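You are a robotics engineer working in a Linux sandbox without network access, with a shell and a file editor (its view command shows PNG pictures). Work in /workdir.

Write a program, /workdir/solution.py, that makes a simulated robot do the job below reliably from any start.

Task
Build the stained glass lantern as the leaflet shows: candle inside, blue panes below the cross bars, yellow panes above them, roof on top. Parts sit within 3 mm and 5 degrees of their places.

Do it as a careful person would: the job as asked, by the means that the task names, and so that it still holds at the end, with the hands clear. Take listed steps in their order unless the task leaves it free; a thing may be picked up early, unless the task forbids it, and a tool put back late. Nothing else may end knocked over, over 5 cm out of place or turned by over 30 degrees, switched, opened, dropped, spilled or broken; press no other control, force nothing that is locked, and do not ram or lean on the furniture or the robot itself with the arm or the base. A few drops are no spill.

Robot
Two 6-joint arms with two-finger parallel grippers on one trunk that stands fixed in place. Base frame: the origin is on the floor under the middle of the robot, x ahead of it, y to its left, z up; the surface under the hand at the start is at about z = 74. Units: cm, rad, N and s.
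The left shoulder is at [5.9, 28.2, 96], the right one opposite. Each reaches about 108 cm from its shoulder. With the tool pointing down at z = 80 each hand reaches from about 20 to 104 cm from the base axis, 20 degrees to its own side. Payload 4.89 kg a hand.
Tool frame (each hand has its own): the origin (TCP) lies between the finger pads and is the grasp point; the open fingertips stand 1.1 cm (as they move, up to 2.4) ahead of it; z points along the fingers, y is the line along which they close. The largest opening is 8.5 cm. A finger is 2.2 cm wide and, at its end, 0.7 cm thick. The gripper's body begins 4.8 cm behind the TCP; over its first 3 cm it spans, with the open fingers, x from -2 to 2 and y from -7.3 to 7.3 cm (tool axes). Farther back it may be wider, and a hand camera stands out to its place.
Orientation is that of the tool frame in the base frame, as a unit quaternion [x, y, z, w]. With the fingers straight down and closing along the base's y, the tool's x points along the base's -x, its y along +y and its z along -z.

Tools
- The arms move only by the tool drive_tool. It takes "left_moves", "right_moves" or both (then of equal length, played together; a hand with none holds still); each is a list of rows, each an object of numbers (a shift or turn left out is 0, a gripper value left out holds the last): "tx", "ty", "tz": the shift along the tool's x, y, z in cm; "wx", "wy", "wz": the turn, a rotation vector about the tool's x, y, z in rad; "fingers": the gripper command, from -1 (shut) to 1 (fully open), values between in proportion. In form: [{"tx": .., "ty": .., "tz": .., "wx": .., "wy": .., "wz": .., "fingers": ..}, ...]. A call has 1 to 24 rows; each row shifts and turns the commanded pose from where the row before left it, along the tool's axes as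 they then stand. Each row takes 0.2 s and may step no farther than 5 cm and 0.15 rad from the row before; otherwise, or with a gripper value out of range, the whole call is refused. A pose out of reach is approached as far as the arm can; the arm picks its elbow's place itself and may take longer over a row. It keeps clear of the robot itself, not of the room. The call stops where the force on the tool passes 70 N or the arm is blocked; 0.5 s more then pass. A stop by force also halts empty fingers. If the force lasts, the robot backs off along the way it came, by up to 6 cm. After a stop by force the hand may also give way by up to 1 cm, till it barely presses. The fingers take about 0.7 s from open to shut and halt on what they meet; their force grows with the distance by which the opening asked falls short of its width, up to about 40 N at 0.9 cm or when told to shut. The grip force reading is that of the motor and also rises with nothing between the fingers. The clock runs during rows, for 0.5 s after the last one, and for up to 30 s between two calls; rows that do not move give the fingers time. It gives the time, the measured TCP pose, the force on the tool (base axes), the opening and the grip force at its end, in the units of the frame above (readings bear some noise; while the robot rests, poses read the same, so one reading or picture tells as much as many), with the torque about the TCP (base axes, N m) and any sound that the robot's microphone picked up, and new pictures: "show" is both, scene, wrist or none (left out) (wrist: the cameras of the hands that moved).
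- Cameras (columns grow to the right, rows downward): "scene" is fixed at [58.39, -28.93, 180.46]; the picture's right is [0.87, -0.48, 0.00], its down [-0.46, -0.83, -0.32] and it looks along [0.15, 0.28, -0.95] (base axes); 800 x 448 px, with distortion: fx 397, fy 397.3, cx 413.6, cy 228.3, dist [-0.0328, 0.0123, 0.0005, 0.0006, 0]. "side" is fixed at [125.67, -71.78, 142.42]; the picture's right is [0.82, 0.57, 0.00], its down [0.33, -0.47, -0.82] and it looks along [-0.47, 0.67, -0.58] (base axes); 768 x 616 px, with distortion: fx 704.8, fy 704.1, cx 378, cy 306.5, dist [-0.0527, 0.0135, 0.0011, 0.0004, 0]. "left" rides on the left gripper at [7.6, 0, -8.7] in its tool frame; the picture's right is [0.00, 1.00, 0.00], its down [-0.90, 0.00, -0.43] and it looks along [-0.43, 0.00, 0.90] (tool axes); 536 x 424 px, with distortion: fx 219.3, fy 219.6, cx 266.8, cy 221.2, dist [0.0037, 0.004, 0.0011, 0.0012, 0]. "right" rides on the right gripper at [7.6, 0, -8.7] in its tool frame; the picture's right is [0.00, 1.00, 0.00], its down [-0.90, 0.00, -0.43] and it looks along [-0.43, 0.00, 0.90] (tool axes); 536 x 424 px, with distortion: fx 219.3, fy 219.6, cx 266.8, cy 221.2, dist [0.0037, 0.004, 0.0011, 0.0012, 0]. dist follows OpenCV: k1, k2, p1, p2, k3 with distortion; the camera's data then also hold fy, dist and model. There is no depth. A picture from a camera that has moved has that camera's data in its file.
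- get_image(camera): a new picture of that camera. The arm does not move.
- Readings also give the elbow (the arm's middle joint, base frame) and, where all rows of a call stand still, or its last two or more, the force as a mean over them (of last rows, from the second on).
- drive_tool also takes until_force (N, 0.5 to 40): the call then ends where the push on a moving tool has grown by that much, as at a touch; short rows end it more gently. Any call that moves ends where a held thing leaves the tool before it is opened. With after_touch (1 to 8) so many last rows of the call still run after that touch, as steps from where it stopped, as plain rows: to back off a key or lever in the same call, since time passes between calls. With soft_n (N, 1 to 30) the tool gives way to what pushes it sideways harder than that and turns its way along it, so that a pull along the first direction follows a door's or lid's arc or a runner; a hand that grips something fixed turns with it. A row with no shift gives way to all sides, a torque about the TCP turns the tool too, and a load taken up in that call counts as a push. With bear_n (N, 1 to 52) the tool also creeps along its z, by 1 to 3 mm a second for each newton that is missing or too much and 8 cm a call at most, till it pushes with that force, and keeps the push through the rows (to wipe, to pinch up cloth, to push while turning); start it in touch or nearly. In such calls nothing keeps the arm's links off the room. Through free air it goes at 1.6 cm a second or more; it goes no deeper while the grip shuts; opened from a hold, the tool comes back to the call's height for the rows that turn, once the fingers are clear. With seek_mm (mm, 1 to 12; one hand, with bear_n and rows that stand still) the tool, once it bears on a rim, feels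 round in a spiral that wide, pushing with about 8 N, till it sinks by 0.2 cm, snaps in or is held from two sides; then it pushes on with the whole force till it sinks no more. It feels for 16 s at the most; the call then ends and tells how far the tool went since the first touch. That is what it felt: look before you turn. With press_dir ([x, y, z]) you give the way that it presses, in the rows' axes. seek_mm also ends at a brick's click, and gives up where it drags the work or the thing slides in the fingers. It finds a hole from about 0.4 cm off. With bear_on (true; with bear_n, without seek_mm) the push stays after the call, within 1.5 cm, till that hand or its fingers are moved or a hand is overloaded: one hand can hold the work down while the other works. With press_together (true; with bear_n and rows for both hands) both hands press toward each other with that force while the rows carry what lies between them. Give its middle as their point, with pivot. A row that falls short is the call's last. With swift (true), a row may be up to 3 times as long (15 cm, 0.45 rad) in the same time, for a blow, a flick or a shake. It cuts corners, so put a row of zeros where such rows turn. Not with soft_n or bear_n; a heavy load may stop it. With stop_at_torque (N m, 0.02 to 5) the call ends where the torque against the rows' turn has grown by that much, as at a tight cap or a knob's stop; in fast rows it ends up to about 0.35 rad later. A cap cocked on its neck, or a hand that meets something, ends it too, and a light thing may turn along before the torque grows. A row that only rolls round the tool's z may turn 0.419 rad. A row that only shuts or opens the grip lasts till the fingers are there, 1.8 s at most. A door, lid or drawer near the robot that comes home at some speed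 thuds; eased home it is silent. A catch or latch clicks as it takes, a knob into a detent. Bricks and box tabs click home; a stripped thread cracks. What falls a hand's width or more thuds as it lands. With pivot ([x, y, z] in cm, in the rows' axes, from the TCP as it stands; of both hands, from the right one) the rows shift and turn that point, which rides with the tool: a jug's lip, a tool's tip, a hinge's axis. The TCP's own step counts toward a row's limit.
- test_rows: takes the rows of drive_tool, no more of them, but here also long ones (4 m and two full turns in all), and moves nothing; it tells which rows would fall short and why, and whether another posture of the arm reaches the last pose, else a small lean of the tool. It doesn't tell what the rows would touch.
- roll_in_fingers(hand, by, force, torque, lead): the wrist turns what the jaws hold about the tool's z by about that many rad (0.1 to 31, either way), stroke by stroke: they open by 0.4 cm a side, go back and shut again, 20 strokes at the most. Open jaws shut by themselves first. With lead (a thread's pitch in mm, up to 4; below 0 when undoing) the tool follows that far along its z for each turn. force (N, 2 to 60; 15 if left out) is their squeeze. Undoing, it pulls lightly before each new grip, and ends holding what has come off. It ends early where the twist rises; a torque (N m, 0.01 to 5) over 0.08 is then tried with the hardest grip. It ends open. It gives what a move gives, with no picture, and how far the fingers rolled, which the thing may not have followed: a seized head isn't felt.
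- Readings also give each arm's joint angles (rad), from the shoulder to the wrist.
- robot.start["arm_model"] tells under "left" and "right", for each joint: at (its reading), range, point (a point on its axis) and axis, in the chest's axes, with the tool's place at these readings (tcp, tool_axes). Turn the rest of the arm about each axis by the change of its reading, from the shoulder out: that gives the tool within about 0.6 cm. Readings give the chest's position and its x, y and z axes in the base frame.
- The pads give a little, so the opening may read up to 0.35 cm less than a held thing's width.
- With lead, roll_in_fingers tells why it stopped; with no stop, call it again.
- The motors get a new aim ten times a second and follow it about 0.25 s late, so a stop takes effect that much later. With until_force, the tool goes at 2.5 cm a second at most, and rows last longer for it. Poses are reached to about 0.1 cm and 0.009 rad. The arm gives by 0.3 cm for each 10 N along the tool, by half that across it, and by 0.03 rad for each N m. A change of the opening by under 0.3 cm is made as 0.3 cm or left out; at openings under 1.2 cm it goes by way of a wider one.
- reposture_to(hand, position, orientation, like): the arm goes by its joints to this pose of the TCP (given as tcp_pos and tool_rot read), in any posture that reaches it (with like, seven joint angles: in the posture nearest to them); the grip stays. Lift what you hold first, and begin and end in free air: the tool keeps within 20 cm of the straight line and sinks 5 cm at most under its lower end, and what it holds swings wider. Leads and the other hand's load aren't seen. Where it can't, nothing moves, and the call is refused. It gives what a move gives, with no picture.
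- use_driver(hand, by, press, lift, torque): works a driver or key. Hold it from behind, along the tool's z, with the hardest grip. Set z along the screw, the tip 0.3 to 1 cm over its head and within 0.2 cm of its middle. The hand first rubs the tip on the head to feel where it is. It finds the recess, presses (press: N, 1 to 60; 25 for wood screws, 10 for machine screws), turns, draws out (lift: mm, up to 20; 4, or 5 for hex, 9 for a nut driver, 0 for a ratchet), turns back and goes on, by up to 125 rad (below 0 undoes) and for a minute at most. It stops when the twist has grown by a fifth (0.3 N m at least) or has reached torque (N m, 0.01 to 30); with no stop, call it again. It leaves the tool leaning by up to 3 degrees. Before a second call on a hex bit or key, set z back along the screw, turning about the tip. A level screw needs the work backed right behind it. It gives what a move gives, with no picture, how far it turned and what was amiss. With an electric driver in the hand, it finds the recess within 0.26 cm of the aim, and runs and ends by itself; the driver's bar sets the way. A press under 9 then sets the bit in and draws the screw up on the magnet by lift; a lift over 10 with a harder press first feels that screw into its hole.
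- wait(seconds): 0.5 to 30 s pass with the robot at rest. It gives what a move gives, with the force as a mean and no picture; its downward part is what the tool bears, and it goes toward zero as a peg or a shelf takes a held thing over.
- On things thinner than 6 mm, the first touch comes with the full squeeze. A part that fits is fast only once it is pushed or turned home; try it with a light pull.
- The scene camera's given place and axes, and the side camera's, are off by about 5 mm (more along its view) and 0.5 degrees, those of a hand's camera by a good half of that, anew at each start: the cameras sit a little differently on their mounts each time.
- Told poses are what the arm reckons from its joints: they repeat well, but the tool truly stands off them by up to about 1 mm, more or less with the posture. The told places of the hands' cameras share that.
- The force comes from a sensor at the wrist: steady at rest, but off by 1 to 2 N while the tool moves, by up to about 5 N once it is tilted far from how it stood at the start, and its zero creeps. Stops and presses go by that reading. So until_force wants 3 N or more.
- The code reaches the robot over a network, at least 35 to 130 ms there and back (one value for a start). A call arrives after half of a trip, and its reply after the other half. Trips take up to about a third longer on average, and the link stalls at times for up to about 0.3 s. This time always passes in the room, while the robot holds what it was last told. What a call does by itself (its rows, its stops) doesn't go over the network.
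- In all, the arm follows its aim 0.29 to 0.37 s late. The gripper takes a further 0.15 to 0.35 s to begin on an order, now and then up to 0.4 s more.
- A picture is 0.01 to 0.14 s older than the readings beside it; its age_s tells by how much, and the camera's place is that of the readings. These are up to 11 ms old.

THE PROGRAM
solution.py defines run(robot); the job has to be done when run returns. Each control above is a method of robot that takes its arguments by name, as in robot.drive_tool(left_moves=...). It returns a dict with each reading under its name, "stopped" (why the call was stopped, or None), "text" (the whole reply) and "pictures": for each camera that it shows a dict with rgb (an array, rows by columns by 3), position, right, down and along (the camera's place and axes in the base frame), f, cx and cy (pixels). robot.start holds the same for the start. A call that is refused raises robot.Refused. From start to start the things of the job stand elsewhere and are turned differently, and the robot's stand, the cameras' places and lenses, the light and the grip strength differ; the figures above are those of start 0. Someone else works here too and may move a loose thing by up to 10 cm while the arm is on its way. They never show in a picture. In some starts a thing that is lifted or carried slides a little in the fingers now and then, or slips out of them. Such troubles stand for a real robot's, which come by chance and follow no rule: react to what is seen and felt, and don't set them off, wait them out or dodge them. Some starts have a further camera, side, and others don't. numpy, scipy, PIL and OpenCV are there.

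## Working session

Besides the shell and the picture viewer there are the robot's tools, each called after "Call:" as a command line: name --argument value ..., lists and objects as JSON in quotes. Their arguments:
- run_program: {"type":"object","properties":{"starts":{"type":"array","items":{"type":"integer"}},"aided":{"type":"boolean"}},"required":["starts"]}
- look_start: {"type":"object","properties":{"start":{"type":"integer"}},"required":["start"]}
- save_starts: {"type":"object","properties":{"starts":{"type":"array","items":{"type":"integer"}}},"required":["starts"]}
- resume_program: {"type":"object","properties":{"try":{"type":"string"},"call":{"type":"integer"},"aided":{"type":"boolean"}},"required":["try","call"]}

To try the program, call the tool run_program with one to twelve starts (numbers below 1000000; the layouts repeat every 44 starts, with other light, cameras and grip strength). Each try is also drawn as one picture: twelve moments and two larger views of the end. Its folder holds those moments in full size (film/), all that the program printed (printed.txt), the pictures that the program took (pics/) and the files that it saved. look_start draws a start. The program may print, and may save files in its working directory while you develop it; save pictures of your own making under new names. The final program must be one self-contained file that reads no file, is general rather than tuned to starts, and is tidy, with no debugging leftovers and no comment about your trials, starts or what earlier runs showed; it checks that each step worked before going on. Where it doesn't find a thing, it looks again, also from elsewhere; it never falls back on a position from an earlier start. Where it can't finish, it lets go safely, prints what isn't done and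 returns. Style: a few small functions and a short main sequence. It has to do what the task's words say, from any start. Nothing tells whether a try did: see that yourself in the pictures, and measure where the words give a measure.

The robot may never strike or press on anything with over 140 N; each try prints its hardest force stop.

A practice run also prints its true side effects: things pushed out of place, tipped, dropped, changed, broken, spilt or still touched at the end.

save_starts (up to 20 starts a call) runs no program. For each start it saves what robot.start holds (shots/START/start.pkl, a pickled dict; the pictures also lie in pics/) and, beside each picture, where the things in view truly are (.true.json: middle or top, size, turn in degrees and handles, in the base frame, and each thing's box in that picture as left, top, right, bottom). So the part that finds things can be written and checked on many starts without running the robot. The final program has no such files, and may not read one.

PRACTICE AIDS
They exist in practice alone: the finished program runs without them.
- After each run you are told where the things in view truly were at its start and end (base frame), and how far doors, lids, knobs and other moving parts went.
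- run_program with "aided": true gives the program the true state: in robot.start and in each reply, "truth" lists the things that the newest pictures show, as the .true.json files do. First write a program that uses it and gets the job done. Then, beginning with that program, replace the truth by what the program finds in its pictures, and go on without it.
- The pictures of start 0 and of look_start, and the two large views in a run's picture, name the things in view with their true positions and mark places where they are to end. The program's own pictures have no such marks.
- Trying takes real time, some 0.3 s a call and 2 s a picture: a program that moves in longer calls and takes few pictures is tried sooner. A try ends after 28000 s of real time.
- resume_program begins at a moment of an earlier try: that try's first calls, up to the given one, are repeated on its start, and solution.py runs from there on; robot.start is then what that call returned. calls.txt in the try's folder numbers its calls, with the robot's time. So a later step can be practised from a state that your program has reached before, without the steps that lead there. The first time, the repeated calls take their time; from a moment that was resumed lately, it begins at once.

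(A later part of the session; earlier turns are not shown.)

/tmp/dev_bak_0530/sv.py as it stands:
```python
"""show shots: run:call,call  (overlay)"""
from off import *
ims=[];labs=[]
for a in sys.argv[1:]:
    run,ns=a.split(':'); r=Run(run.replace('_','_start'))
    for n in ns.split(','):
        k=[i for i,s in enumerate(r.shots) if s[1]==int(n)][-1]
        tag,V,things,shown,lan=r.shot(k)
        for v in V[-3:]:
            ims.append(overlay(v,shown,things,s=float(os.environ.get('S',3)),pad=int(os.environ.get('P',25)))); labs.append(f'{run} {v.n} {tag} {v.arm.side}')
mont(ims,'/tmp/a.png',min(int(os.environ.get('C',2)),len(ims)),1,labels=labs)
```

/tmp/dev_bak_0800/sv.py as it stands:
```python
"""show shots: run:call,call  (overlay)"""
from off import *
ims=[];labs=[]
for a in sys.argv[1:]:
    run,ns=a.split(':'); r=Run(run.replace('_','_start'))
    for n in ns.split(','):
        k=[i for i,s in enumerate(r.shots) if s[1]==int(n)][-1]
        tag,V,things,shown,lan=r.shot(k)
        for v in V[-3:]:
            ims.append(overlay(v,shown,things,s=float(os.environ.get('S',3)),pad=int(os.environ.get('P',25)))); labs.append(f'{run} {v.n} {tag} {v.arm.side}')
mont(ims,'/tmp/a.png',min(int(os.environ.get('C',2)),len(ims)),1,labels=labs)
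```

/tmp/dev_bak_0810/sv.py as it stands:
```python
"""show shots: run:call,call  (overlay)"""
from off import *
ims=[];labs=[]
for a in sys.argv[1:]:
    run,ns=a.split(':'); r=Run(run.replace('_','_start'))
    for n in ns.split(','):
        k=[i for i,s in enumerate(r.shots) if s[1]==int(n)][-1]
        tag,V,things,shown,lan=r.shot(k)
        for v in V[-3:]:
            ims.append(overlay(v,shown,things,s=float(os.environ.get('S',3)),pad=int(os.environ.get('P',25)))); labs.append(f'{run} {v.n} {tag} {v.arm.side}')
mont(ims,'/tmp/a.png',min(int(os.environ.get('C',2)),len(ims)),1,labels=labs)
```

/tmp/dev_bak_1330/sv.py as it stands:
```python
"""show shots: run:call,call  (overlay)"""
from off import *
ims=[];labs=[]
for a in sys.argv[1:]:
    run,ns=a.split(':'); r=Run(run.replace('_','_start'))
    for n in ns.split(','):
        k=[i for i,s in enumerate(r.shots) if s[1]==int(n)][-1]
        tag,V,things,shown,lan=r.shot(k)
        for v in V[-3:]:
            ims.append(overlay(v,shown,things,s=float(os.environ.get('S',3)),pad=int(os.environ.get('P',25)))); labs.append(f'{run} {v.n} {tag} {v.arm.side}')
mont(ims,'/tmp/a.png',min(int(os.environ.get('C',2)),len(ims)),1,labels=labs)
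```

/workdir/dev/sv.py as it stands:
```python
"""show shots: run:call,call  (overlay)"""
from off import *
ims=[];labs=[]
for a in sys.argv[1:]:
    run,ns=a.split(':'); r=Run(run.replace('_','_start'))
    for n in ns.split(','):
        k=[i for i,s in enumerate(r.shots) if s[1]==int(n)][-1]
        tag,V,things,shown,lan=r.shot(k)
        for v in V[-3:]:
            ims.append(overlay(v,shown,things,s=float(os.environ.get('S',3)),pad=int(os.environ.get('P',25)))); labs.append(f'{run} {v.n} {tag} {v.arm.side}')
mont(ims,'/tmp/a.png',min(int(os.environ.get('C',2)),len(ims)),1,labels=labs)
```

```bash
cd /workdir; sed -n '/^108 /,/^178 /p' runs/017_start83/out.txt | grep -v "settle miss\|  side s\|grip " | cut -c1-200 | sed 's/ c[0-9]* / /; s/  */ /g; s/the commanded pose.*//' | grep -v "drive l" | head -90
```

```text
108 212s drive r [ 85.54 -26.35 89.83] miss [0.02 0.07 2.65] F [-0.6 0.4 0.6] w 1.4 STOP
108 212s lowered post left 1.75 of 2.40 [-0.2 0] 4 [-0.6 0.4 0.6]
109 214s drive r [ 85.54 -26.35 89.83] miss [0.02 0.07 2.65] F [-0.4 0.4 1.2] w 1.4 STOP
109 214s lowered post left 1.75 of 2.40 [-0.2 0] 8 [-0.4 0.4 1.2]
110 215s drive r [ 85.54 -26.34 89.82] miss [0.02 0.08 2.64] F [-0.6 0.3 1. ] w 1.4 STOP
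110 215s lowered post left 1.74 of 2.40 [-0.2 0] 16 [-0.6 0.3 1. ]
112 219s drive r [ 85.48 -26.28 91.8 ] miss [ 0.164 0.056 -0.177] F [ 0.7 0.6 -6.7] w 1.96 
115 227s best_fit [0.213 0.435 0.314 0.435 0.246]
115 227s locate foot s 0.44 0.48 at [ 83.88 -21.2 75.6 ] moved [ 0.223 -0.263 0. ] 0.058 [ERR [ 0.077 -0.1 -0. ]]
116 227s best_fit [0.489 0.205 0.228 0.095 0.45 ]
116 227s best_fit [0.208 0.348 0.259 0.353 0.355 0.251 0.346 0.352 0.22 ]
116 227s gauge post s 0.36 [-0.274 -0.002 -0.801] [-0.029] right 
116 227s measure post [ERR [ 0.076 -0.088 -0. ]]
118 230s best_fit [0.509 0.469 0.443 0.31 0.218]
118 230s locate foot s 0.51 0.53 at [ 83.87 -21.19 75.6 ] moved [-0.004 0.003 0. ] 0.001 [ERR [ 0.072 -0.09 -0. ]]
122 236s drive r [ 85.82 -25.96 89.99] miss [0.08 0.06 3.6 ] F [-0.2 0.2 0.4] w 1.4 STOP
122 236s lowered post left 2.70 of 2.40 [0 0] 4 [-0.2 0.2 0.4]
123 238s drive r [ 85.82 -25.96 89.99] miss [0.08 0.06 3.6 ] F [-0.2 0.3 0.9] w 1.4 STOP
123 238s lowered post left 2.70 of 2.40 [0 0] 8 [-0.2 0.3 0.9]
128 245s drive r [ 85.83 -25.85 90. ] miss [ 0.02 -0.01 3.61] F [-0.2 -2.2 0.6] w 1.4 STOP
128 245s lowered post left 2.71 of 2.40 [0 0.2] 4 [-0.2 -2.2 0.6]
129 246s drive r [ 85.82 -25.86 90. ] miss [ 0.01 -0.02 3.61] F [ 0.1 -1.2 0.1] w 1.4 STOP
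129 246s lowered post left 2.71 of 2.40 [0 0.2] 8 [ 0.1 -1.2 0.1]
135 254s drive r [ 85.7 -26.14 90.02] miss [0.04 0.07 3.63] F [0.3 2.1 0.5] w 1.4 STOP
135 254s lowered post left 2.73 of 2.40 [0 -0.2] 4 [0.3 2.1 0.5]
136 256s drive r [ 85.7 -26.17 90.02] miss [0.04 0.04 3.63] F [0. 1.8 0.7] w 1.4 STOP
136 256s lowered post left 2.73 of 2.40 [0 -0.2] 8 [0. 1.8 0.7]
138 258s drive r [ 85.33 -25.9 90.54] miss [ 0.011 -0.05 0.337] F [ 2.3 -0.5 4.8] w 1.4 
139 259s drive r [ 85.34 -25.91 90.53] miss [ 0.021 -0.06 0.327] F [ 1.8 -1.1 10.3] w 1.4 
142 263s drive r [ 85.41 -25.91 90.34] miss [ 0.09 -0.06 3.94] F [0.9 0.3 1. ] w 1.4 STOP
142 263s lowered post left 3.04 of 2.40 [0.45 0] 4 [0.9 0.3 1. ]
143 265s drive r [ 85.43 -25.9 90.12] miss [ 0.11 -0.05 3.72] F [ 1.4 0. -1. ] w 1.4 STOP
143 265s lowered post left 2.82 of 2.40 [0.45 0] 8 [ 1.4 0. -1. ]
145 267s drive r [ 86.09 -26.14 90.38] miss [-0.061 0.051 0.208] F [-3.8 1.4 3.8] w 1.4 
146 269s drive r [ 86.08 -26.12 90.37] miss [-0.071 0.071 0.198] F [-4.7 1.1 8.2] w 1.4 
148 271s drive r [ 86.12 -26.13 90.34] miss [-0.03 0.06 3.97] F [-5.4 2.3 1.5] w 1.4 STOP
148 271s lowered post left 3.07 of 2.40 [-0.45 0] 4 [-5.4 2.3 1.5]
149 273s drive r [ 86.1 -26.16 90.36] miss [-0.05 0.03 3.99] F [-4.6 2.9 1.4] w 1.4 STOP
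149 273s lowered post left 3.09 of 2.40 [-0.45 0] 8 [-4.6 2.9 1.4]
154 284s best_fit [0.494 0.454 0.422 0.302 0.193]
154 284s locate foot s 0.49 0.49 at [ 83.85 -21.21 75.6 ] moved [-0.024 0.008 -0. ] 0.000 [ERR [ 0.055 -0.11 -0. ]]
155 284s best_fit [0.466 0.364 0.348 0.379 0.315]
155 284s best_fit [0.426 0.516 0.439 0.477 0.519 0.429 0.522 0.429 0.516]
155 284s gauge post s 0.52 [0.1 0.01 1.43] [0.022] right [ERR [-0.01 -0.03 1.26]]
155 284s measure post [ERR [-0.01 -0.04 1.27]] [ERR [ 0.052 -0.103 -0. ]]
160 294s drive r [ 85.8 -26.04 90. ] miss [0.02 0.03 2.2 ] F [0.3 0. 0.4] w 1.4 STOP
160 294s lowered post left 1.30 of 2.40 [0 0] 4 [0.3 0. 0.4]
161 295s drive r [ 85.8 -26.03 90. ] miss [0.02 0.04 2.2 ] F [0.1 0. 0.8] w 1.4 STOP
161 295s lowered post left 1.30 of 2.40 [0 0] 8 [0.1 0. 0.8]
162 296s drive r [ 85.81 -26.02 90. ] miss [0.03 0.05 2.2 ] F [ 0.3 -0.2 0.7] w 1.4 STOP
162 296s lowered post left 1.30 of 2.40 [0 0] 16 [ 0.3 -0.2 0.7]
167 305s drive r [ 85.58 -25.8 89.99] miss [-0.09 0.01 2.19] F [-0.6 -1.4 1.8] w 1.4 STOP
167 305s lowered post left 1.29 of 2.40 [0.2 0.2] 4 [-0.6 -1.4 1.8]
168 306s drive r [ 85.59 -25.82 89.99] miss [-0.08 -0.01 2.19] F [-0.4 -1.1 1.4] w 1.4 STOP
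168 306s lowered post left 1.29 of 2.40 [0.2 0.2] 8 [-0.4 -1.1 1.4]
169 308s drive r [ 85.63 -25.81 89.99] miss [-0.04 0. 2.19] F [-0.1 -1.1 1.5] w 1.4 STOP
169 308s lowered post left 1.29 of 2.40 [0.2 0.2] 16 [-0.1 -1.1 1.5]
173 317s drive r [ 85.61 -25.73 92.2 ] miss [-0.062 0.088 0.768] F [0. 0.3 1.3] w 0.0 STOP
173 317s pressed post left 0.02 4 [0. 0.3 1.3] [ERR [ 0.037 -0.055 0. ]]
175 319s seated post [ERR [ 0.037 -0.055 0. ]]
177 323s install post [ 71.91 -55.61 82.1 ] to [ 3.8 -3.8 0.8]
178 325s drive r [ 71.65 -55.52 93.2 ] miss [-0.262 0.089 -0.3 ] F [-0.1 0.2 -0.2] w 0.0 
```

```bash
cd /workdir; sed -n '/^76 /,/^107 /p' runs/017_start83/out.txt | grep -v "settle miss\|  side s" | cut -c1-200 | sed 's/ c[0-9]* / /; s/  */ /g; s/the commanded pose.*//' | grep -v "drive l" | head -50; grep -n "install\|foot" runs/017_start83/out.txt | head -14 | cut -c1-150; cd dev; S=4 P=14 C=4 python sv.py 017_83:116,155 2>&1 | tail -1; python -c "
from PIL import Image; im=Image.open('/tmp/a.png'); print(im.size); im.thumbnail((1900,1000)); im.save('/tmp/a.png')"
```

```text
13:27 37s c20   locate foot s 0.41 0.41 at [ 83.59 -21.43  75.6 ] moved [ 0.086  0.051 -0.   ] 0.003 [ERR [ 0.09  -0.227 -0.   ]]
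14:27 37s c20 sweep foot [0.31] [[ 83.59 -21.43  75.6 ]]
16:29 55s c20   locate foot s 0.57 0.57 at [ 83.46 -21.4   75.6 ] moved [-0.03   0.132  0.   ] -0.005 [ERR [-0.042 -0.198 -0.   ]]
18:31 58s c21   locate foot s 0.60 0.60 at [ 83.63 -21.41  75.6 ] moved [ 0.061 -0.163  0.   ] -0.001 [ERR [ 0.131 -0.213  0.   ]]
20:33 61s c21   locate foot s 0.30 0.30 at [ 83.61 -21.45  75.6 ] moved [-0.042 -0.003  0.   ] 0.002 [ERR [ 0.115 -0.252  0.   ]]
23:33 61s c23   locate foot s 0.59 0.59 at [ 83.55 -21.28  75.6 ] moved [0. 0. 0.] 0.000 [ERR [ 0.053 -0.077 -0.   ]]
42:33 61s c33 install sleeve [ 71.7 -34.3  76. ] to [0.  0.  2.6]
52:44 94s c34   locate foot s 0.59 0.59 at [ 83.56 -21.27  75.6 ] moved [ 0.007 -0.006  0.   ] 0.001 [ERR [ 0.062 -0.074 -0.   ]]
66:56 115s c34 install candle [ 83.39 -49.48  77.8 ] to [0. 0. 3.]
74:68 138s c36   locate foot s 0.54 0.55 at [ 83.58 -21.29  75.6 ] moved [-0.052 -0.049 -0.   ] 0.000 [ERR [ 0.079 -0.092 -0.   ]]
89:79 161s c37 install post [ 72.11 -48.82  82.1 ] to [-3.8 -3.8  0.8]
97:91 185s c39   locate foot s 0.50 0.50 at [ 83.54 -21.33  75.6 ] moved [-0.07   0.018 -0.   ] -0.005 [ERR [ 0.036 -0.134 -0.   ]]
126:115 227s c41   locate foot s 0.44 0.48 at [ 83.88 -21.2   75.6 ] moved [ 0.223 -0.263  0.   ] 0.058 [ERR [ 0.077 -0.1   -0.   ]]
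133:118 230s c42   locate foot s 0.51 0.53 at [ 83.87 -21.19  75.6 ] moved [-0.004  0.003  0.   ] 0.001 [ERR [ 0.072 -0.09  -0.   ]]
(2548, 900)
```

View /tmp/a.png

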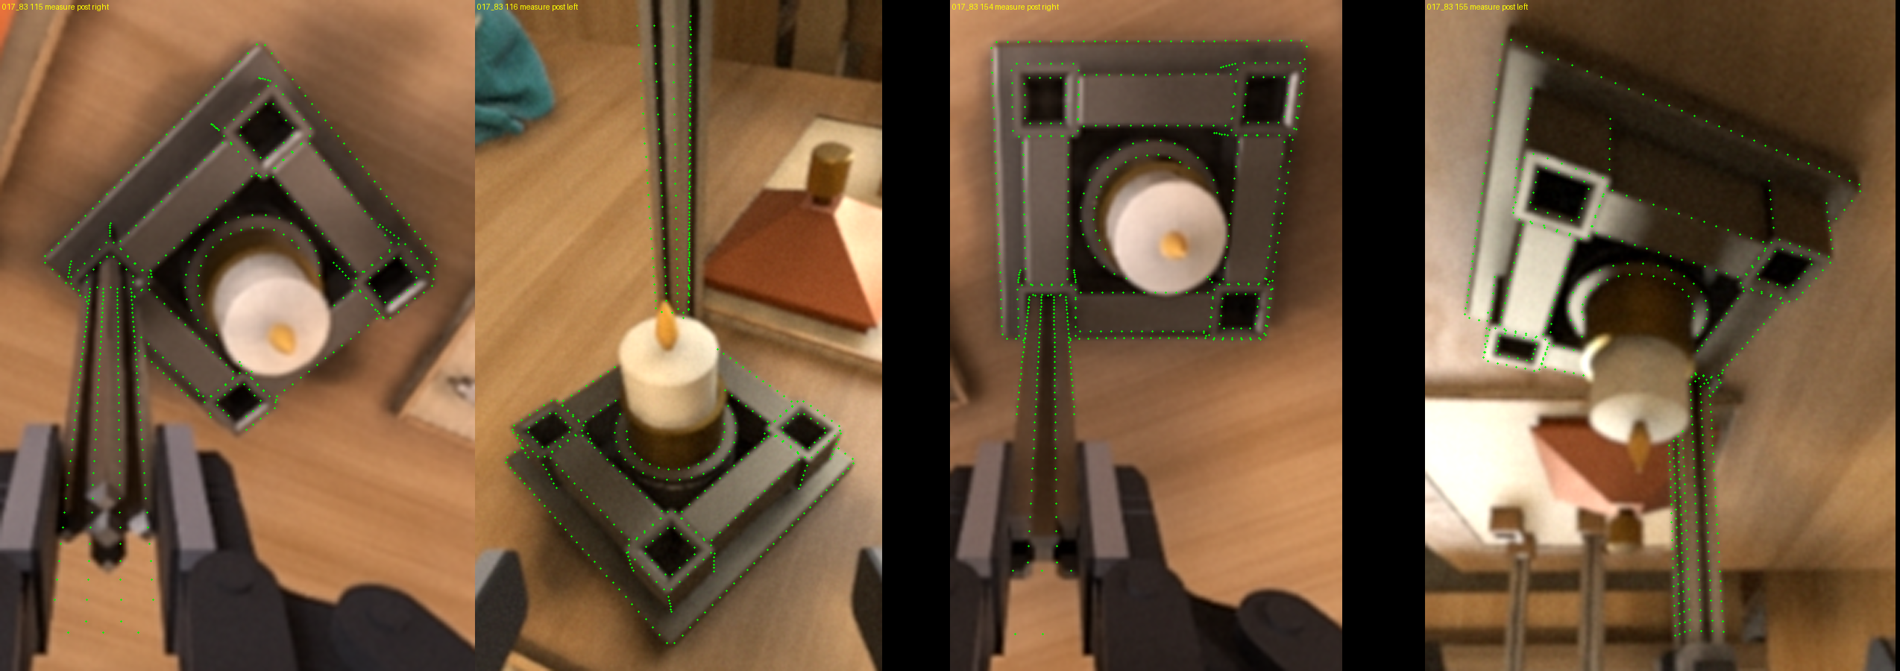

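```bash
cd /workdir/dev; wc -l p[0-9]_*.py; cat p5_build.py
```

```text
   33 p0_head.py
  199 p1_shapes.py
  267 p2_vision.py
  219 p3_arm.py
  456 p4_task.py
  541 p5_build.py
 1715 total


# ---------------------------------------------------------------- taking, passing and setting down

def hover(part, grip):
    """How far above its grip the hand stands when the fingers are just over the part."""
    return part.top - Thing("hand", gripper(grip.width), part.T @ grip.T).bottom + 1.5


def present_grip(arm):
    return Grip(inv(arm.hold), arm.width, max(1.3, arm.width + 1), 0, 0)


def takes(bench, arm, part):
    """The grips by which the arm can take the part as it lies, the best first."""
    def drawbacks(grip):
        T = part.T @ grip.T
        return grip.cost + 0.2 * abs(split(T)[5]) + 5 * abs(T[2, 1]) + 3 * sum(norm(T - tried) < 0.7 for tried in bench.failed)

    floor = bench.floor(*part.middle[:2])
    lowest, fallen = min(floor + 0.2, part.top - 0.4), part.T[2, 2] < 0.999 or part.bottom > floor + 0.1
    for grip in sorted(KINDS[part.name].grips, key=drawbacks):
        T = part.T @ grip.T
        if abs(T[2, 1]) < 0.7 and T[2, 2] < -0.55:
            lack = max(0, *[lowest - arm.hand(T, opening).bottom for opening in (grip.width, grip.opening)])
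            for lift, opening in list(product(lack + np.arange(0, 1.2, 0.25), (grip.opening, grip.width + 0.6)))[:1 + 9 * fallen]:
                if lift <= grip.give and (not fallen or arm.hand(backed(T, lift + 0.3), grip.width - 0.2).gap(part) < 0):
                    varied = grip._replace(T=inv(part.T) @ backed(T, lift), opening=opening)
                    if arm.fits(part.T @ varied.T, opening, hover(part, varied), [part]):
                        yield varied
                        break


def takeable(bench, part):
    return any(next(takes(bench, arm, part), None) for arm in (bench.right, bench.left))


def shut(arm, grip):
    """Shuts the fingers; opens them again unless they find the grip's width."""
    arm.grip(0)
    found = -min(0.35, grip.width / 2) < arm.opening - grip.width < 0.15
    if not found:
        arm.grip(grip.opening)
    return found


def grasp(bench, arm, part, wanted):
    """Shuts the fingers on the part by a wanted grip, after a look from right above it."""
    for _ in range(3):
        grip = next(filter(wanted, takes(bench, arm, part)), None)
        if not grip:
            raise Setback(f"the {arm.side} hand cannot take the {part.name}")
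        arm.travel(backed(part.T @ grip.T, hover(part, grip)), grip.opening)
        expected = part.T
        if not locate(bench, part, [arm.look()]) and not part.among(bench.missed, 0.3):
            bench.miss(part)
        if norm(part.T - expected) < 0.5 and arm.fits(part.T @ grip.T, grip.opening, 0, [part], 0):
            break
    goal = part.T @ grip.T
    arm.settle(backed(goal, hover(part, grip) - 0.7), np.zeros(3), (grip.opening - grip.width) / 8)
    if arm.lower([(backed(goal, 0.8), 0.5), (goal, 0.25)], 6) < 0.25 and shut(arm, grip):
        return grip
    bench.failed.append(goal)
    arm.move(backed(goal, hover(part, grip)), 1)
    raise Lost(f"the {arm.side} hand missed the {part.name}")


def take_hold(arm, part, grip):
    """The pads square the part up; along them it stays where it was."""
    hold = inv(grip.T)
    hold[[0, 2], 3] = (inv(arm.T) @ part.T)[[0, 2], 3]
    arm.held, arm.hold, arm.width = part, hold, arm.opening


def pick(bench, arm, part, wanted):
    grip = grasp(bench, arm, part, wanted)
    bench.group(part).remove(part)
    take_hold(arm, part, grip)
    arm.rise(3.2 if KINDS[part.name].steady else 6.3)


def release(arm, rise):
    arm.held = None
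    arm.grip(max(1.3, arm.width + 1))
    arm.follow(between(arm.aim, raised(arm.aim, 1), 0.5) + between(raised(arm.aim, 1), raised(arm.aim, rise), 2))


def gauge(bench, arm, views, doubt):
    """Measures how the part sits between the fingers; gives its play there, or None if it is not to be seen."""
    part, pads, size = arm.held, arm.T @ pose((0, 0, tips(arm.width) - 0.9)), arm.held.shape.radius
    before = part.T  #D
    steps = 7 if KINDS[part.name].steady else 13
    slides = np.array(list(product(np.arange(-steps, steps + 1) * 0.16, repeat=3)))
    changes = pads @ pose(slides[:, [0, 1, 1]] * (1, 0, 1), slides[:, 2:] * (0, 1 / size, 0)) @ inv(pads)
    rating = Search(views, []).rate(part.shape, changes @ part.T, 1) * (1 - 0.1 * norm(slides, axis=1))
    play = Play([part], [0.06, 0.01, 0.06, 0.002, 0.04 / size, 0.002], pads)
    score = best_fit([part], changes[peaks(rating, slides, 8, 0.3)], play.spread, pads, [part], views, bench.things, doubt)
    DBG.note("  gauge", part.name, "s %.2f" % score, (inv(pads) @ part.T @ inv(before) @ pads)[:3, 3], turn_of(inv(pads) @ part.T @ inv(before) @ pads)[1:2], arm.side, DBG.error(part))  #D
    DBG.shot("gauge " + part.name, views, [part], bench)  #D
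    if score > BORNE_OUT / 2:
        arm.hold = inv(arm.T) @ part.T
        return play
    part.T = arm.T @ arm.hold


def drawn_back(T, distance=8):
    return T @ pose((0, 0, -distance))


def meeting(bench, part, left, right):
    """A pose in the air at which both hands can hold the part, by the left's and the right's grip, or None."""
    across, up = unit(right.T[:3, 2] - left.T[:3, 2]), -unit(right.T[:3, 2] + left.T[:3, 2])
    between_hands = np.eye(4)
    between_hands[:3, :3] = np.cross(across, up), across, up
    between_hands = between_hands @ pose(-(left.T + right.T)[:3, 3] / 2)
    for z, y, x, yaw in product((11, 16, 21, 26), (18, 12, 24, 6), (-5, -10, 0), (0, -0.35, 0.35)):
        T = flat(bench.trays[1].T[0, 3] + x, bench.foot.T[1, 3] + y, TABLE + z, yaw) @ between_hands
        if (all(arm.joints(drawn_back(T @ grip.T, back))[0] > 2 and arm.room(drawn_back(T @ grip.T, back), grip.opening, [arm.other, part]) > 1.6
                for back in (0, 8) for arm, grip in ((bench.right, right), (bench.left, left)))
                and all(thing is part or Thing("load", part.shape, T).gap(thing) > 1.6 for thing in bench.things)):
            return T


def relay(bench, part, giver, given, wanted, count, solved):
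    """So many hand-overs [(pose, grip)] that lead from this hand and grip to a wanted grip, or none."""
    taker, problem = giver.other, (giver, given.T.tobytes(), count)
    holding, opened = (giver.hand(given.T, opening) for opening in (given.width, max(given.opening, given.width + 1)))

    def ways():
        for taken in sorted(KINDS[part.name].grips, key=lambda grip: grip.cost):
            if (abs(taken.T[:3, 2] @ given.T[:3, 2]) < 0.85 and (count > 1 or taken.T[2, 2] < -0.85)
                    and all(hand.gap(taker.hand(taken.T, opening)) > 0.35 for hand, opening in ((holding, taken.opening), (opened, taken.width)))):
                onward = relay(bench, part, taker, taken, wanted, count - 1, solved) if count > 1 else []
                if onward or (count == 1 and wanted(taken)):
                    place = meeting(bench, part, *(given, taken)[::1 if taker is bench.right else -1])
                    if place is not None:
                        yield [(place, taken), *onward]

    if problem not in solved:
        solved[problem] = next(ways(), [])
    return solved[problem]


def hand_over(bench, giver, place, grip):
    taker, part = giver.other, giver.held
    if giver.room(place @ inv(giver.hold), loaded=True) < 1.5:
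        bench.park(taker)
    giver.travel(place @ inv(giver.hold))
    lookouts = [drawn_back(part.T @ grip.T) @ pose(turn=(0, 0, roll)) for roll in (1, -1, 0.6, -0.6, 0)]
    taker.travel(max(lookouts, key=lambda T: min(1.6, taker.room(T, OPEN))), OPEN)
    gauge(bench, giver, [giver.look(), taker.look()], 0.09)
    goal = part.T @ grip.T
    if giver.hand().gap(taker.hand(goal, grip.opening)) < 0.15:
        raise Setback(f"the {part.name} has slid in the {giver.side} hand")
    taker.travel(drawn_back(goal), grip.opening)
    DBG.note(" hand over", part.name, "to", taker.side, "at", part.middle, DBG.error(part))  #D
    taker.move(drawn_back(goal, 5), 1)
    if not (taker.drive(between(taker.aim, goal, 0.4), until_force=6) and shut(taker, grip)):
        taker.move(drawn_back(goal), 1)
        raise Setback(f"the {taker.side} hand could not take the {part.name} over")
    take_hold(taker, part, grip)
    giver.held = None
    giver.grip(max(1.3, giver.width + 1))
    giver.move(drawn_back(giver.aim), 1)
    taker.check_hold()


def set_down(arm, spot):
    part, goal = arm.held, spot @ inv(arm.hold)
    arm.travel(raised(goal, 2))
    for _ in range(3):
        if arm.lower([(raised(goal, -0.4), 0.2)]) < 0.7:
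            break
    part.T = spot
    release(arm, hover(part, present_grip(arm)))


def touching(arm, T, part):
    """The tool pose at which the hand, going down from this one, first meets the part."""
    way = between(T, raised(T, -9), 0.04)
    return next((T for T in way if arm.hand(T).gap(part) < 0), way[-1])


def drag_out(bench, part):
    """Slides a part that no hand can take onto open ground, by pressing on it with the shut fingers."""
    def shifted(x, y, z=0.0):
        return Thing(part.name, part.shape, flat(x, y, z) @ part.T)

    def clearance(step):
        return min(map(shifted(*step, 0.25).gap, bench.things))

    bench.things.remove(part)
    least, arms = min(0, clearance((0, 0))) - 0.1, (bench.right, bench.left)
    for arm in arms:
        bench.park(arm)
        arm.grip(0)
    for length, heading in product((2, 4, 6, 8, 11, 14), ALL_ROUND):
        way = np.arange(length + 2.0)[:, None] * (np.cos(heading), np.sin(heading))
        if all(clearance(step) > least for step in way) and all(takeable(bench, shifted(*step)) for step in way[-2:]):
            for lean, arm, yaw in product((0, 0.3, 0.6), arms, sorted(np.arange(-5, 6) * 0.3, key=abs)):
                top = touching(arm, arm.reaching(np.r_[part.middle[:2], part.top + 1], lean) @ pointing(z=tips(0), yaw=yaw), part)
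                if all(arm.fits(flat(*step) @ top, 0, 3) for step in way):
                    DBG.note(" nudge", part.name, part.middle, arm.side, way[-1])  #D
                    with bench.imagining([part]):
                        arm.travel(raised(top, 2))
                    arm.lower([(raised(top, -0.6), 0.15)])
                    arm.drive([flat(*step, -0.15) @ arm.aim for step in way], until_force=15)
                    return arm.move(raised(arm.aim, 3), 1)


def spots(bench, part, rest):
    """Free places to put the part down on, tilted as the pose `rest` is, the handiest first."""
    resting, size = Thing(part.name, part.shape, rest), abs(rest[:3, :3]) @ part.shape.half
    room, near = Shape(box(*size[:2] + 1.2, 0.3, 2 * size[2])), (bench.foot.middle + bench.trays[1].middle) / 2
    for point in sorted(bench.area(1.5, 9, 14, 14), key=lambda p: norm(p - part.middle) / 2 + norm(p - near)):
        for yaw in np.arange(8) * np.pi / 4:
            probe = Thing(part.name, room, flat(*point, yaw))
            if all(thing is part or probe.gap(thing, 0.1) > 0.05 for thing in bench.things):
                yield Thing(part.name, part.shape, probe.T @ flat(*-resting.middle[:2], -resting.bottom) @ rest)


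def restage(bench, parts, taker, wanted, planned=(), rest=np.eye(4)):
    """Puts one of the parts where the taker can get it by a wanted grip, even beside the planned things; tells whether it could."""
    for part, arm in product(parts, (bench.right, bench.left)):
        bench.park(arm.other)
        grips = list(takes(bench, arm, part))

        def serves(grip, spot):
            return arm.fits(spot.T @ grip.T, grip.opening, 5, [part], 0.1)

        with bench.imagining(list(planned)):
            spot = next((spot for spot in islice(spots(bench, part, rest), 1500 * bool(grips))
                         if any(serves(grip, spot) for grip in grips) and any(map(wanted, takes(bench, taker, spot)))), None)
        if spot:
            DBG.note(" restage", part.name, part.middle, "by", arm.side, "to", spot.T[:3, 3], turn_of(spot.T)[2:])  #D
            pick(bench, arm, part, lambda grip: serves(grip, spot))
            set_down(arm, spot.T)
            bench.park(bench.left)
            return True
    return False


def put_away(bench, arm):
    """Stands what the hand holds on a free spot."""
    part, grip = arm.held, present_grip(arm)
    bench.park(arm.other)
    for spot in islice(spots(bench, part, np.eye(4)), 1500):
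        if arm.fits(raised(spot.T @ grip.T, 0.6), grip.opening, 5) and any(takes(bench, bench.right, spot)):
            return set_down(arm, spot.T)
    raise Setback(f"there is no room to put the {part.name} down")


# ---------------------------------------------------------------- bringing the foot within reach

def slide(start, end):
    """Upright poses a centimetre apart."""
    return [T @ DOWN for T in between(start @ DOWN, end @ DOWN, 1, 0.08)]


def foot_path(bench):
    """A way between the trays to the nearest place where the right hand can reach all round the lantern."""
    foot = bench.foot.T

    def clearance(T):
        return min(Thing("foot", PLATE, T).gap(tray) for tray in bench.trays)

    def length(a, b):
        return norm((b - a)[..., :2, 3], axis=-1) + 6 * norm((b - a)[..., :2, 0], axis=-1)

    poses = around(foot, foot[:, 3], np.arange(-24, 24.1, 1), np.arange(-6, 7) * 0.13)
    sites = poses[(norm(poses[:, :2, 3] - bench.right.base[:2], axis=1) < REACH - 1.5) & (poses[:, 0, 3] > bench.trays[0].T[0, 3] - 8)]
    least = min(0.4, clearance(foot) - 0.15)
    for site in islice((T for T in sites[np.argsort(length(foot, sites))] if clearance(T) > 0.8), 3):
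        for via in poses[np.argsort(length(foot, poses) + length(poses, site) + 0.01 * length(foot, poses))][:4000]:
            if clearance(via) > least and all(clearance(T) > least for T in slide(foot, via) + slide(via, site)):
                return slide(foot, via) + slide(via, site)
    raise Setback("there is no way to bring the foot within reach")


def clear_way(bench, path):
    """Moves the parts that lie in the foot's way or could not be taken beside the finished lantern."""
    planned = [Thing("site", PLATE, T) for T in path] + [Thing("site", TOWER, path[-1])]
    for part in [part for name, kind in KINDS.items() if kind.steady for part in bench.loose(name)]:
        with bench.imagining(planned):
            hemmed_in = part.gap(planned[-1], 7) < 7 and not takeable(bench, part)
        if (hemmed_in and takeable(bench, part)) or (len(path) > 1 and min(map(part.gap, planned)) < 0.6):
            restage(bench, [part], bench.right, lambda grip: grip.cost < 1.5, planned)


def fetch_foot(bench):
    """Slides the foot nearer if the right arm could not build on it where it stands."""
    for _ in range(4):
        if norm(bench.foot.T[:2, 3] - bench.right.base[:2]) < REACH:
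            return clear_way(bench, [bench.foot.T])
        path = foot_path(bench)
        clear_way(bench, path)
        for share, arm in product((1, 0.6, 0.3), (bench.right, bench.left)):
            way = path[:1 + int(share * len(path))]

            def reaches(grip):
                return all(arm.fits(T @ grip.T, grip.opening, 5, [*bench.lantern, arm.other]) for T in way[::-3])

            bench.park(arm.other)
            if any(map(reaches, takes(bench, arm, bench.foot))):
                grasp(bench, arm, bench.foot, reaches)
                DBG.note(" drag", bench.foot.middle, "to", way[-1][:3, 3], "turn", turn_of(way[-1] @ inv(bench.foot.T))[2:], arm.side, len(way))  #D
                hold, arm.width = inv(bench.foot.T) @ arm.aim, arm.opening
                arm.drive([T @ hold for T in way], until_force=25)
                shift(bench.lantern, arm.T @ inv(hold) @ inv(bench.foot.T))
                shift(bench.lantern, flat(*bench.foot.T[:2, 3], TABLE, turn_of(bench.foot.T)[2]) @ inv(bench.foot.T))
                release(arm, 5)
                break
        bench.park(bench.left)
        foot_views(bench)
    raise Setback("the foot cannot be brought within reach")


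# ---------------------------------------------------------------- fitting the parts

def landing(bench, seat, grip, errors=(0,), gaps=(0.08,)):
    """The part's pose on the foot, at a turn that lets the right hand lower it there by this grip, or None."""
    targets = [seat.T @ flat(yaw=yaw) for yaw in np.arange(0, 6.28, KINDS[seat.name].turn or np.pi / 6)]
    for least, target in product(gaps, sorted(targets, key=lambda T: abs(split(bench.foot.T @ T @ grip.T)[5]))):
        if grip.T[2, 2] < -0.85 and all(
                bench.right.fits(bench.foot.T @ target @ grip.T @ pose((error, 0, 0)), max(1.3, grip.width + 1),
                                 seat.entry - seat.T[2, 3] + 1.5, [bench.left, *bench.loose(seat.name)], least) for error in errors):
            return target


def watch(bench, point, stations):
    """Brings the left camera to see the point about along the right hand's closing line, clear of that hand's stations."""
    left, right = bench.left, bench.right
    line, options = np.arctan2(*right.T[1::-1, 1]), []
    for bearing, rise, distance, roll in product(np.arange(0.6, 2.7, 0.2), (0.55, 0.75, 1.0), (20, 24, 29), (0, np.pi)):
        T = flat(*point, bearing + np.pi) @ pose(turn=(0, rise - QUARTER, 0)) @ DOWN @ pose(turn=(0, 0, np.pi - roll))
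        T = T @ pose((0, 0, -distance), (0, 0.2, 0)) @ pose(-CAMERA)
        aside = np.arcsin(abs(np.sin(bearing - line)))
        options.append((aside + rise + distance / 20 + 0.3 * abs(bearing - 1.9) + 0.1 * roll, len(options), T))
    with bench.imagining([right.hand(T, OPEN / 2) for T in stations]):
        goal = next((T for _, _, T in sorted(options) if left.room(T, OPEN) > 1.9), None)
    if goal is None:
        raise Setback("the left camera finds no place to watch from")
    left.travel(goal, OPEN)


def check_lantern(bench):
    """A picture from the right camera, by which the lantern's place is set right unless the roof hides it."""
    view = bench.right.look()
    if bench.right.held.name != "roof" and not locate(bench, bench.foot, [view], 0.6):
        bench.miss(bench.foot)
    return view


def side_view(bench):
    """A picture from the left camera, with the camera's pose set right by the lantern in it."""
    view = bench.left.look()
    changes = [view.T @ pose((x, y, 0)) @ inv(view.T) for x, y in ((0.25, 0), (-0.25, 0), (0, 0.25), (0, -0.25))]
    score = best_fit([view], changes, MOUNT * 0.6, None, bench.frame, [view], bench.things)
    DBG.note("  side s %.2f" % score, (inv(view.told @ view.arm.mount) @ view.T)[:3, 3])  #D
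    return view if score > BORNE_OUT else bench.miss(bench.foot)


def measure(bench, doubt):
    """Measures the lantern and the part in the right hand against each other, from both cameras."""
    arm, part = bench.right, bench.right.held
    views = [check_lantern(bench), side_view(bench)]
    in_hand = gauge(bench, arm, views, doubt)
    if not in_hand:
        raise Setback(f"the {part.name} is not to be seen in the hand")
    fit([*bench.frame, part], views, [Play(bench.lantern, 0.1 * LEVEL, flat(*bench.foot.middle)), in_hand,
                                      Play(views[:1], MOUNT / 10), Play(views[1:], MOUNT / 3)], bench.things, (1.5, 1.5))
    DBG.note("  measure", part.name, DBG.error(part), DBG.error(bench.foot))  #D
    DBG.shot("measure " + part.name, views, [*bench.frame, part], bench)  #D
    arm.hold = inv(arm.T) @ part.T


def insert(bench, seat):
    """Lowers the part in the right hand into its seat, feeling for the way in, and lets go."""
    arm, part, depth = bench.right, bench.right.held, seat.entry - seat.T[2, 3]
    target = landing(bench, seat, present_grip(arm), gaps=(0.08, -0.15))
    if target is None:
        raise Setback(f"the {part.name} cannot be fitted as it is held")

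    def tool(height, nudge=(0, 0), turn=0):
        return bench.foot.T @ target @ flat(z=height, yaw=turn) @ inv(arm.hold) @ pose((*nudge, 0))

    for facing, doubt, nudges in TRIES:
        twist = split(tool(0))[5]
        turns = np.linspace(np.clip(twist, *facing) - twist, 0, 4)
        turns *= all(arm.room(tool(depth + 1.5, turn=turn), without=[bench.left]) > 0.5 for turn in turns)
        stations = [tool(depth + 1.5, turn=turn) for turn in turns] + [tool(height) for height in (0, depth / 2, depth + 6)]
        if arm.room(stations[0]) < arm.room(stations[0], without=[bench.left]):
            bench.park(bench.left)
        arm.travel(stations[0])
        watch(bench, carry(bench.foot.T, np.array([*seat.T[:2, 3] / 2, max(5, seat.entry - 2)])), stations)
        measure(bench, doubt)
        if abs(turns[0]) > 0.3:
            arm.move(tool(depth + 1.5), 1)
            check_lantern(bench)
        for nudge in nudges:
            arm.settle(tool(depth + 0.5, nudge), arm.hold[:3, 3], 0.06)
            for force in (4, 8, 16):
                height = arm.T[2, 3] - tool(0)[2, 3]
                legs = [(tool(h, nudge), step) for h, step in ((depth - 0.7, 0.15), (0.5, 0.5), (-0.9, 0.15)) if h < min(height, depth)]
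                left = arm.lower(legs, force) - 0.9
                DBG.note("  lowered", part.name, "left %.2f of %.2f" % (left, depth), nudge, force, arm.force)  #D
                if left < 0.2 or (force > 4 and left > depth - 0.3):
                    break
            if left < min(1.3, 0.55 * depth):
                part.T = bench.foot.T @ target
                bench.lantern.append(part)
                return release(arm, hover(part, present_grip(arm)))
            arm.move(tool(depth + 0.9, nudge), 0.8)
    raise Setback(f"the {part.name} does not go in")


def press_home(bench):
    """Presses on the part just fitted with the fingertips, which tells whether it stands at its height."""
    arm, part = bench.right, bench.lantern[-1]
    arm.grip(max(0, arm.width - 1.4))
    top = touching(arm, arm.aim, part)
    for force in (4, 10, 20):
        left = arm.lower([(raised(top, -0.9), 0.15)], force) - 0.9
        DBG.note("  pressed", part.name, "left %.2f" % left, force, arm.force, DBG.error(part))  #D
        if left < 0.15:
            break
    arm.move(raised(top, 1.5), 0.8)
    DBG.shot("seated " + part.name, [bench.left.look()], [part], bench)  #D
    DBG.note("  seated", part.name, DBG.error(part))  #D
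    arm.move(raised(top, max(thing.top for thing in bench.lantern) - part.top + 3), 2)
    if abs(left) > 0.6:
        bench.lantern.remove(part)
        bench.miss(part)


def fetch(bench, seat):
    """Gets a part for the seat into the right hand, by a grip that can fit it: directly, or by way of the left hand."""
    def wanted(grip):
        return landing(bench, seat, grip, (0,) if KINDS[seat.name].steady else (-0.3, 0.3)) is not None

    parts = sorted(bench.loose(seat.name), key=lambda part: norm(part.middle - bench.right.base))
    parts = [part for part in parts if part in bench.held or part.gap(Thing("site", TOWER, bench.foot.T)) < 0.3] or parts
    if not parts:
        raise Lost(f"no {seat.name} is to be seen")
    for _ in range(4):
        for part in parts * (not bench.held):
            if any(map(wanted, takes(bench, bench.right, part))):
                DBG.note("install", part.name, part.middle, "to", seat.T[:3, 3])  #D
                return pick(bench, bench.right, part, wanted)
        if bench.held or not KINDS[seat.name].steady or not restage(bench, parts, bench.right, wanted):
            if pass_on(bench, parts, wanted):
                return
            bring_near(bench, parts, wanted)
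    raise Setback(f"the {seat.name} cannot be brought within reach")


def pass_on(bench, parts, wanted):
    """Passes one of the parts from hand to hand until the right hand has it by a wanted grip; tells whether it could."""
    solved = {}
    for (count, arm), part, _ in product(((1, bench.left), (2, bench.right), (3, bench.left)), parts, range(2)):
        def leads_on(grip):
            return relay(bench, part, arm, grip, wanted, count, solved)

        if not bench.held:
            bench.park(arm.other)
            if any(map(leads_on, takes(bench, arm, part))):
                DBG.note("install", part.name, part.middle, "by", arm.side, count)  #D
                pick(bench, arm, part, leads_on)
        steps = leads_on(present_grip(arm)) if arm.held is part else []
        for giver, (place, grip) in zip((arm, arm.other, arm), steps):
            hand_over(bench, giver, place, grip)
        if steps:
            return True
        if bench.is_alone(part) and not KINDS[part.name].steady:
            part.T = part.T @ pose(2 * part.shape.middle, (np.pi, 0, 0))  # posts and panes are alike at both ends
    return False


def bring_near(bench, parts, wanted):
    """Lays a fallen part down where the left hand can pass it on; drags it if no hand can lift it."""
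    solved = {}
    for part in list(filter(bench.is_alone, parts))[:not bench.held]:
        def leads_on(grip):
            return any(relay(bench, part, bench.left, grip, wanted, count, solved) for count in (1, 3))

        if restage(bench, [part], bench.left, leads_on, rest=part.T):
            return
        drag_out(bench, part)
    raise Lost(f"no hand can bring a {parts[0].name}")


def install(bench, seat):
    for arm in (bench.left, bench.right):
        if arm.held and KINDS[arm.held.name].steady and inv(arm.hold)[2, 2] < -0.6:
            put_away(bench, arm)
    for part in bench.loose(seat.name):
        if part not in bench.held and norm(part.middle - carry(bench.foot.T @ seat.T, part.shape.middle)) < 0.3:
            return bench.lantern.append(part)
    if not bench.left.held:
        bench.park(bench.left)
    if len(bench.lantern) == 1:
        fetch_foot(bench)
    fetch(bench, seat)
    insert(bench, seat)
    press_home(bench)


def persist(bench, step, *details):
    """Tries a step several times; when something is lost or trouble recurs, the table is surveyed first."""
    for attempt in range(8):
        try:
            if not bench.sure:
                survey(bench)
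            return step(bench, *details)
        except (Setback, bench.left.robot.Refused) as setback:
            DBG.note("SETBACK", setback)  #D
            bench.sure, trouble = bench.sure and not isinstance(setback, Lost) and attempt % 2 == 0, setback
    raise Setback(trouble)


def clear_hands(bench):
    """Puts down what is held and takes both hands away from the work."""
    for arm in (bench.left, bench.right)[:2 * len(bench.racks)]:
        with suppress(Setback):
            if arm.held:
                put_away(bench, arm)
            bench.park(arm)


def run(robot):
    bench = Bench(robot)
    try:
        persist(bench, fetch_foot)
        for step in LEAFLET:
            for seat in sorted(step, key=lambda seat: -norm((bench.foot.T @ seat.T)[:3, 3] - bench.left.base)):
                persist(bench, install, seat)
        print("The lantern is built.")
    except Setback as trouble:
        undone = [seat.name for step in LEAFLET for seat in step][max(0, len(bench.lantern) - 1):]
        print(f"Stopped: {trouble}. Not fitted: {', '.join(undone)}.")
    clear_hands(bench)
```

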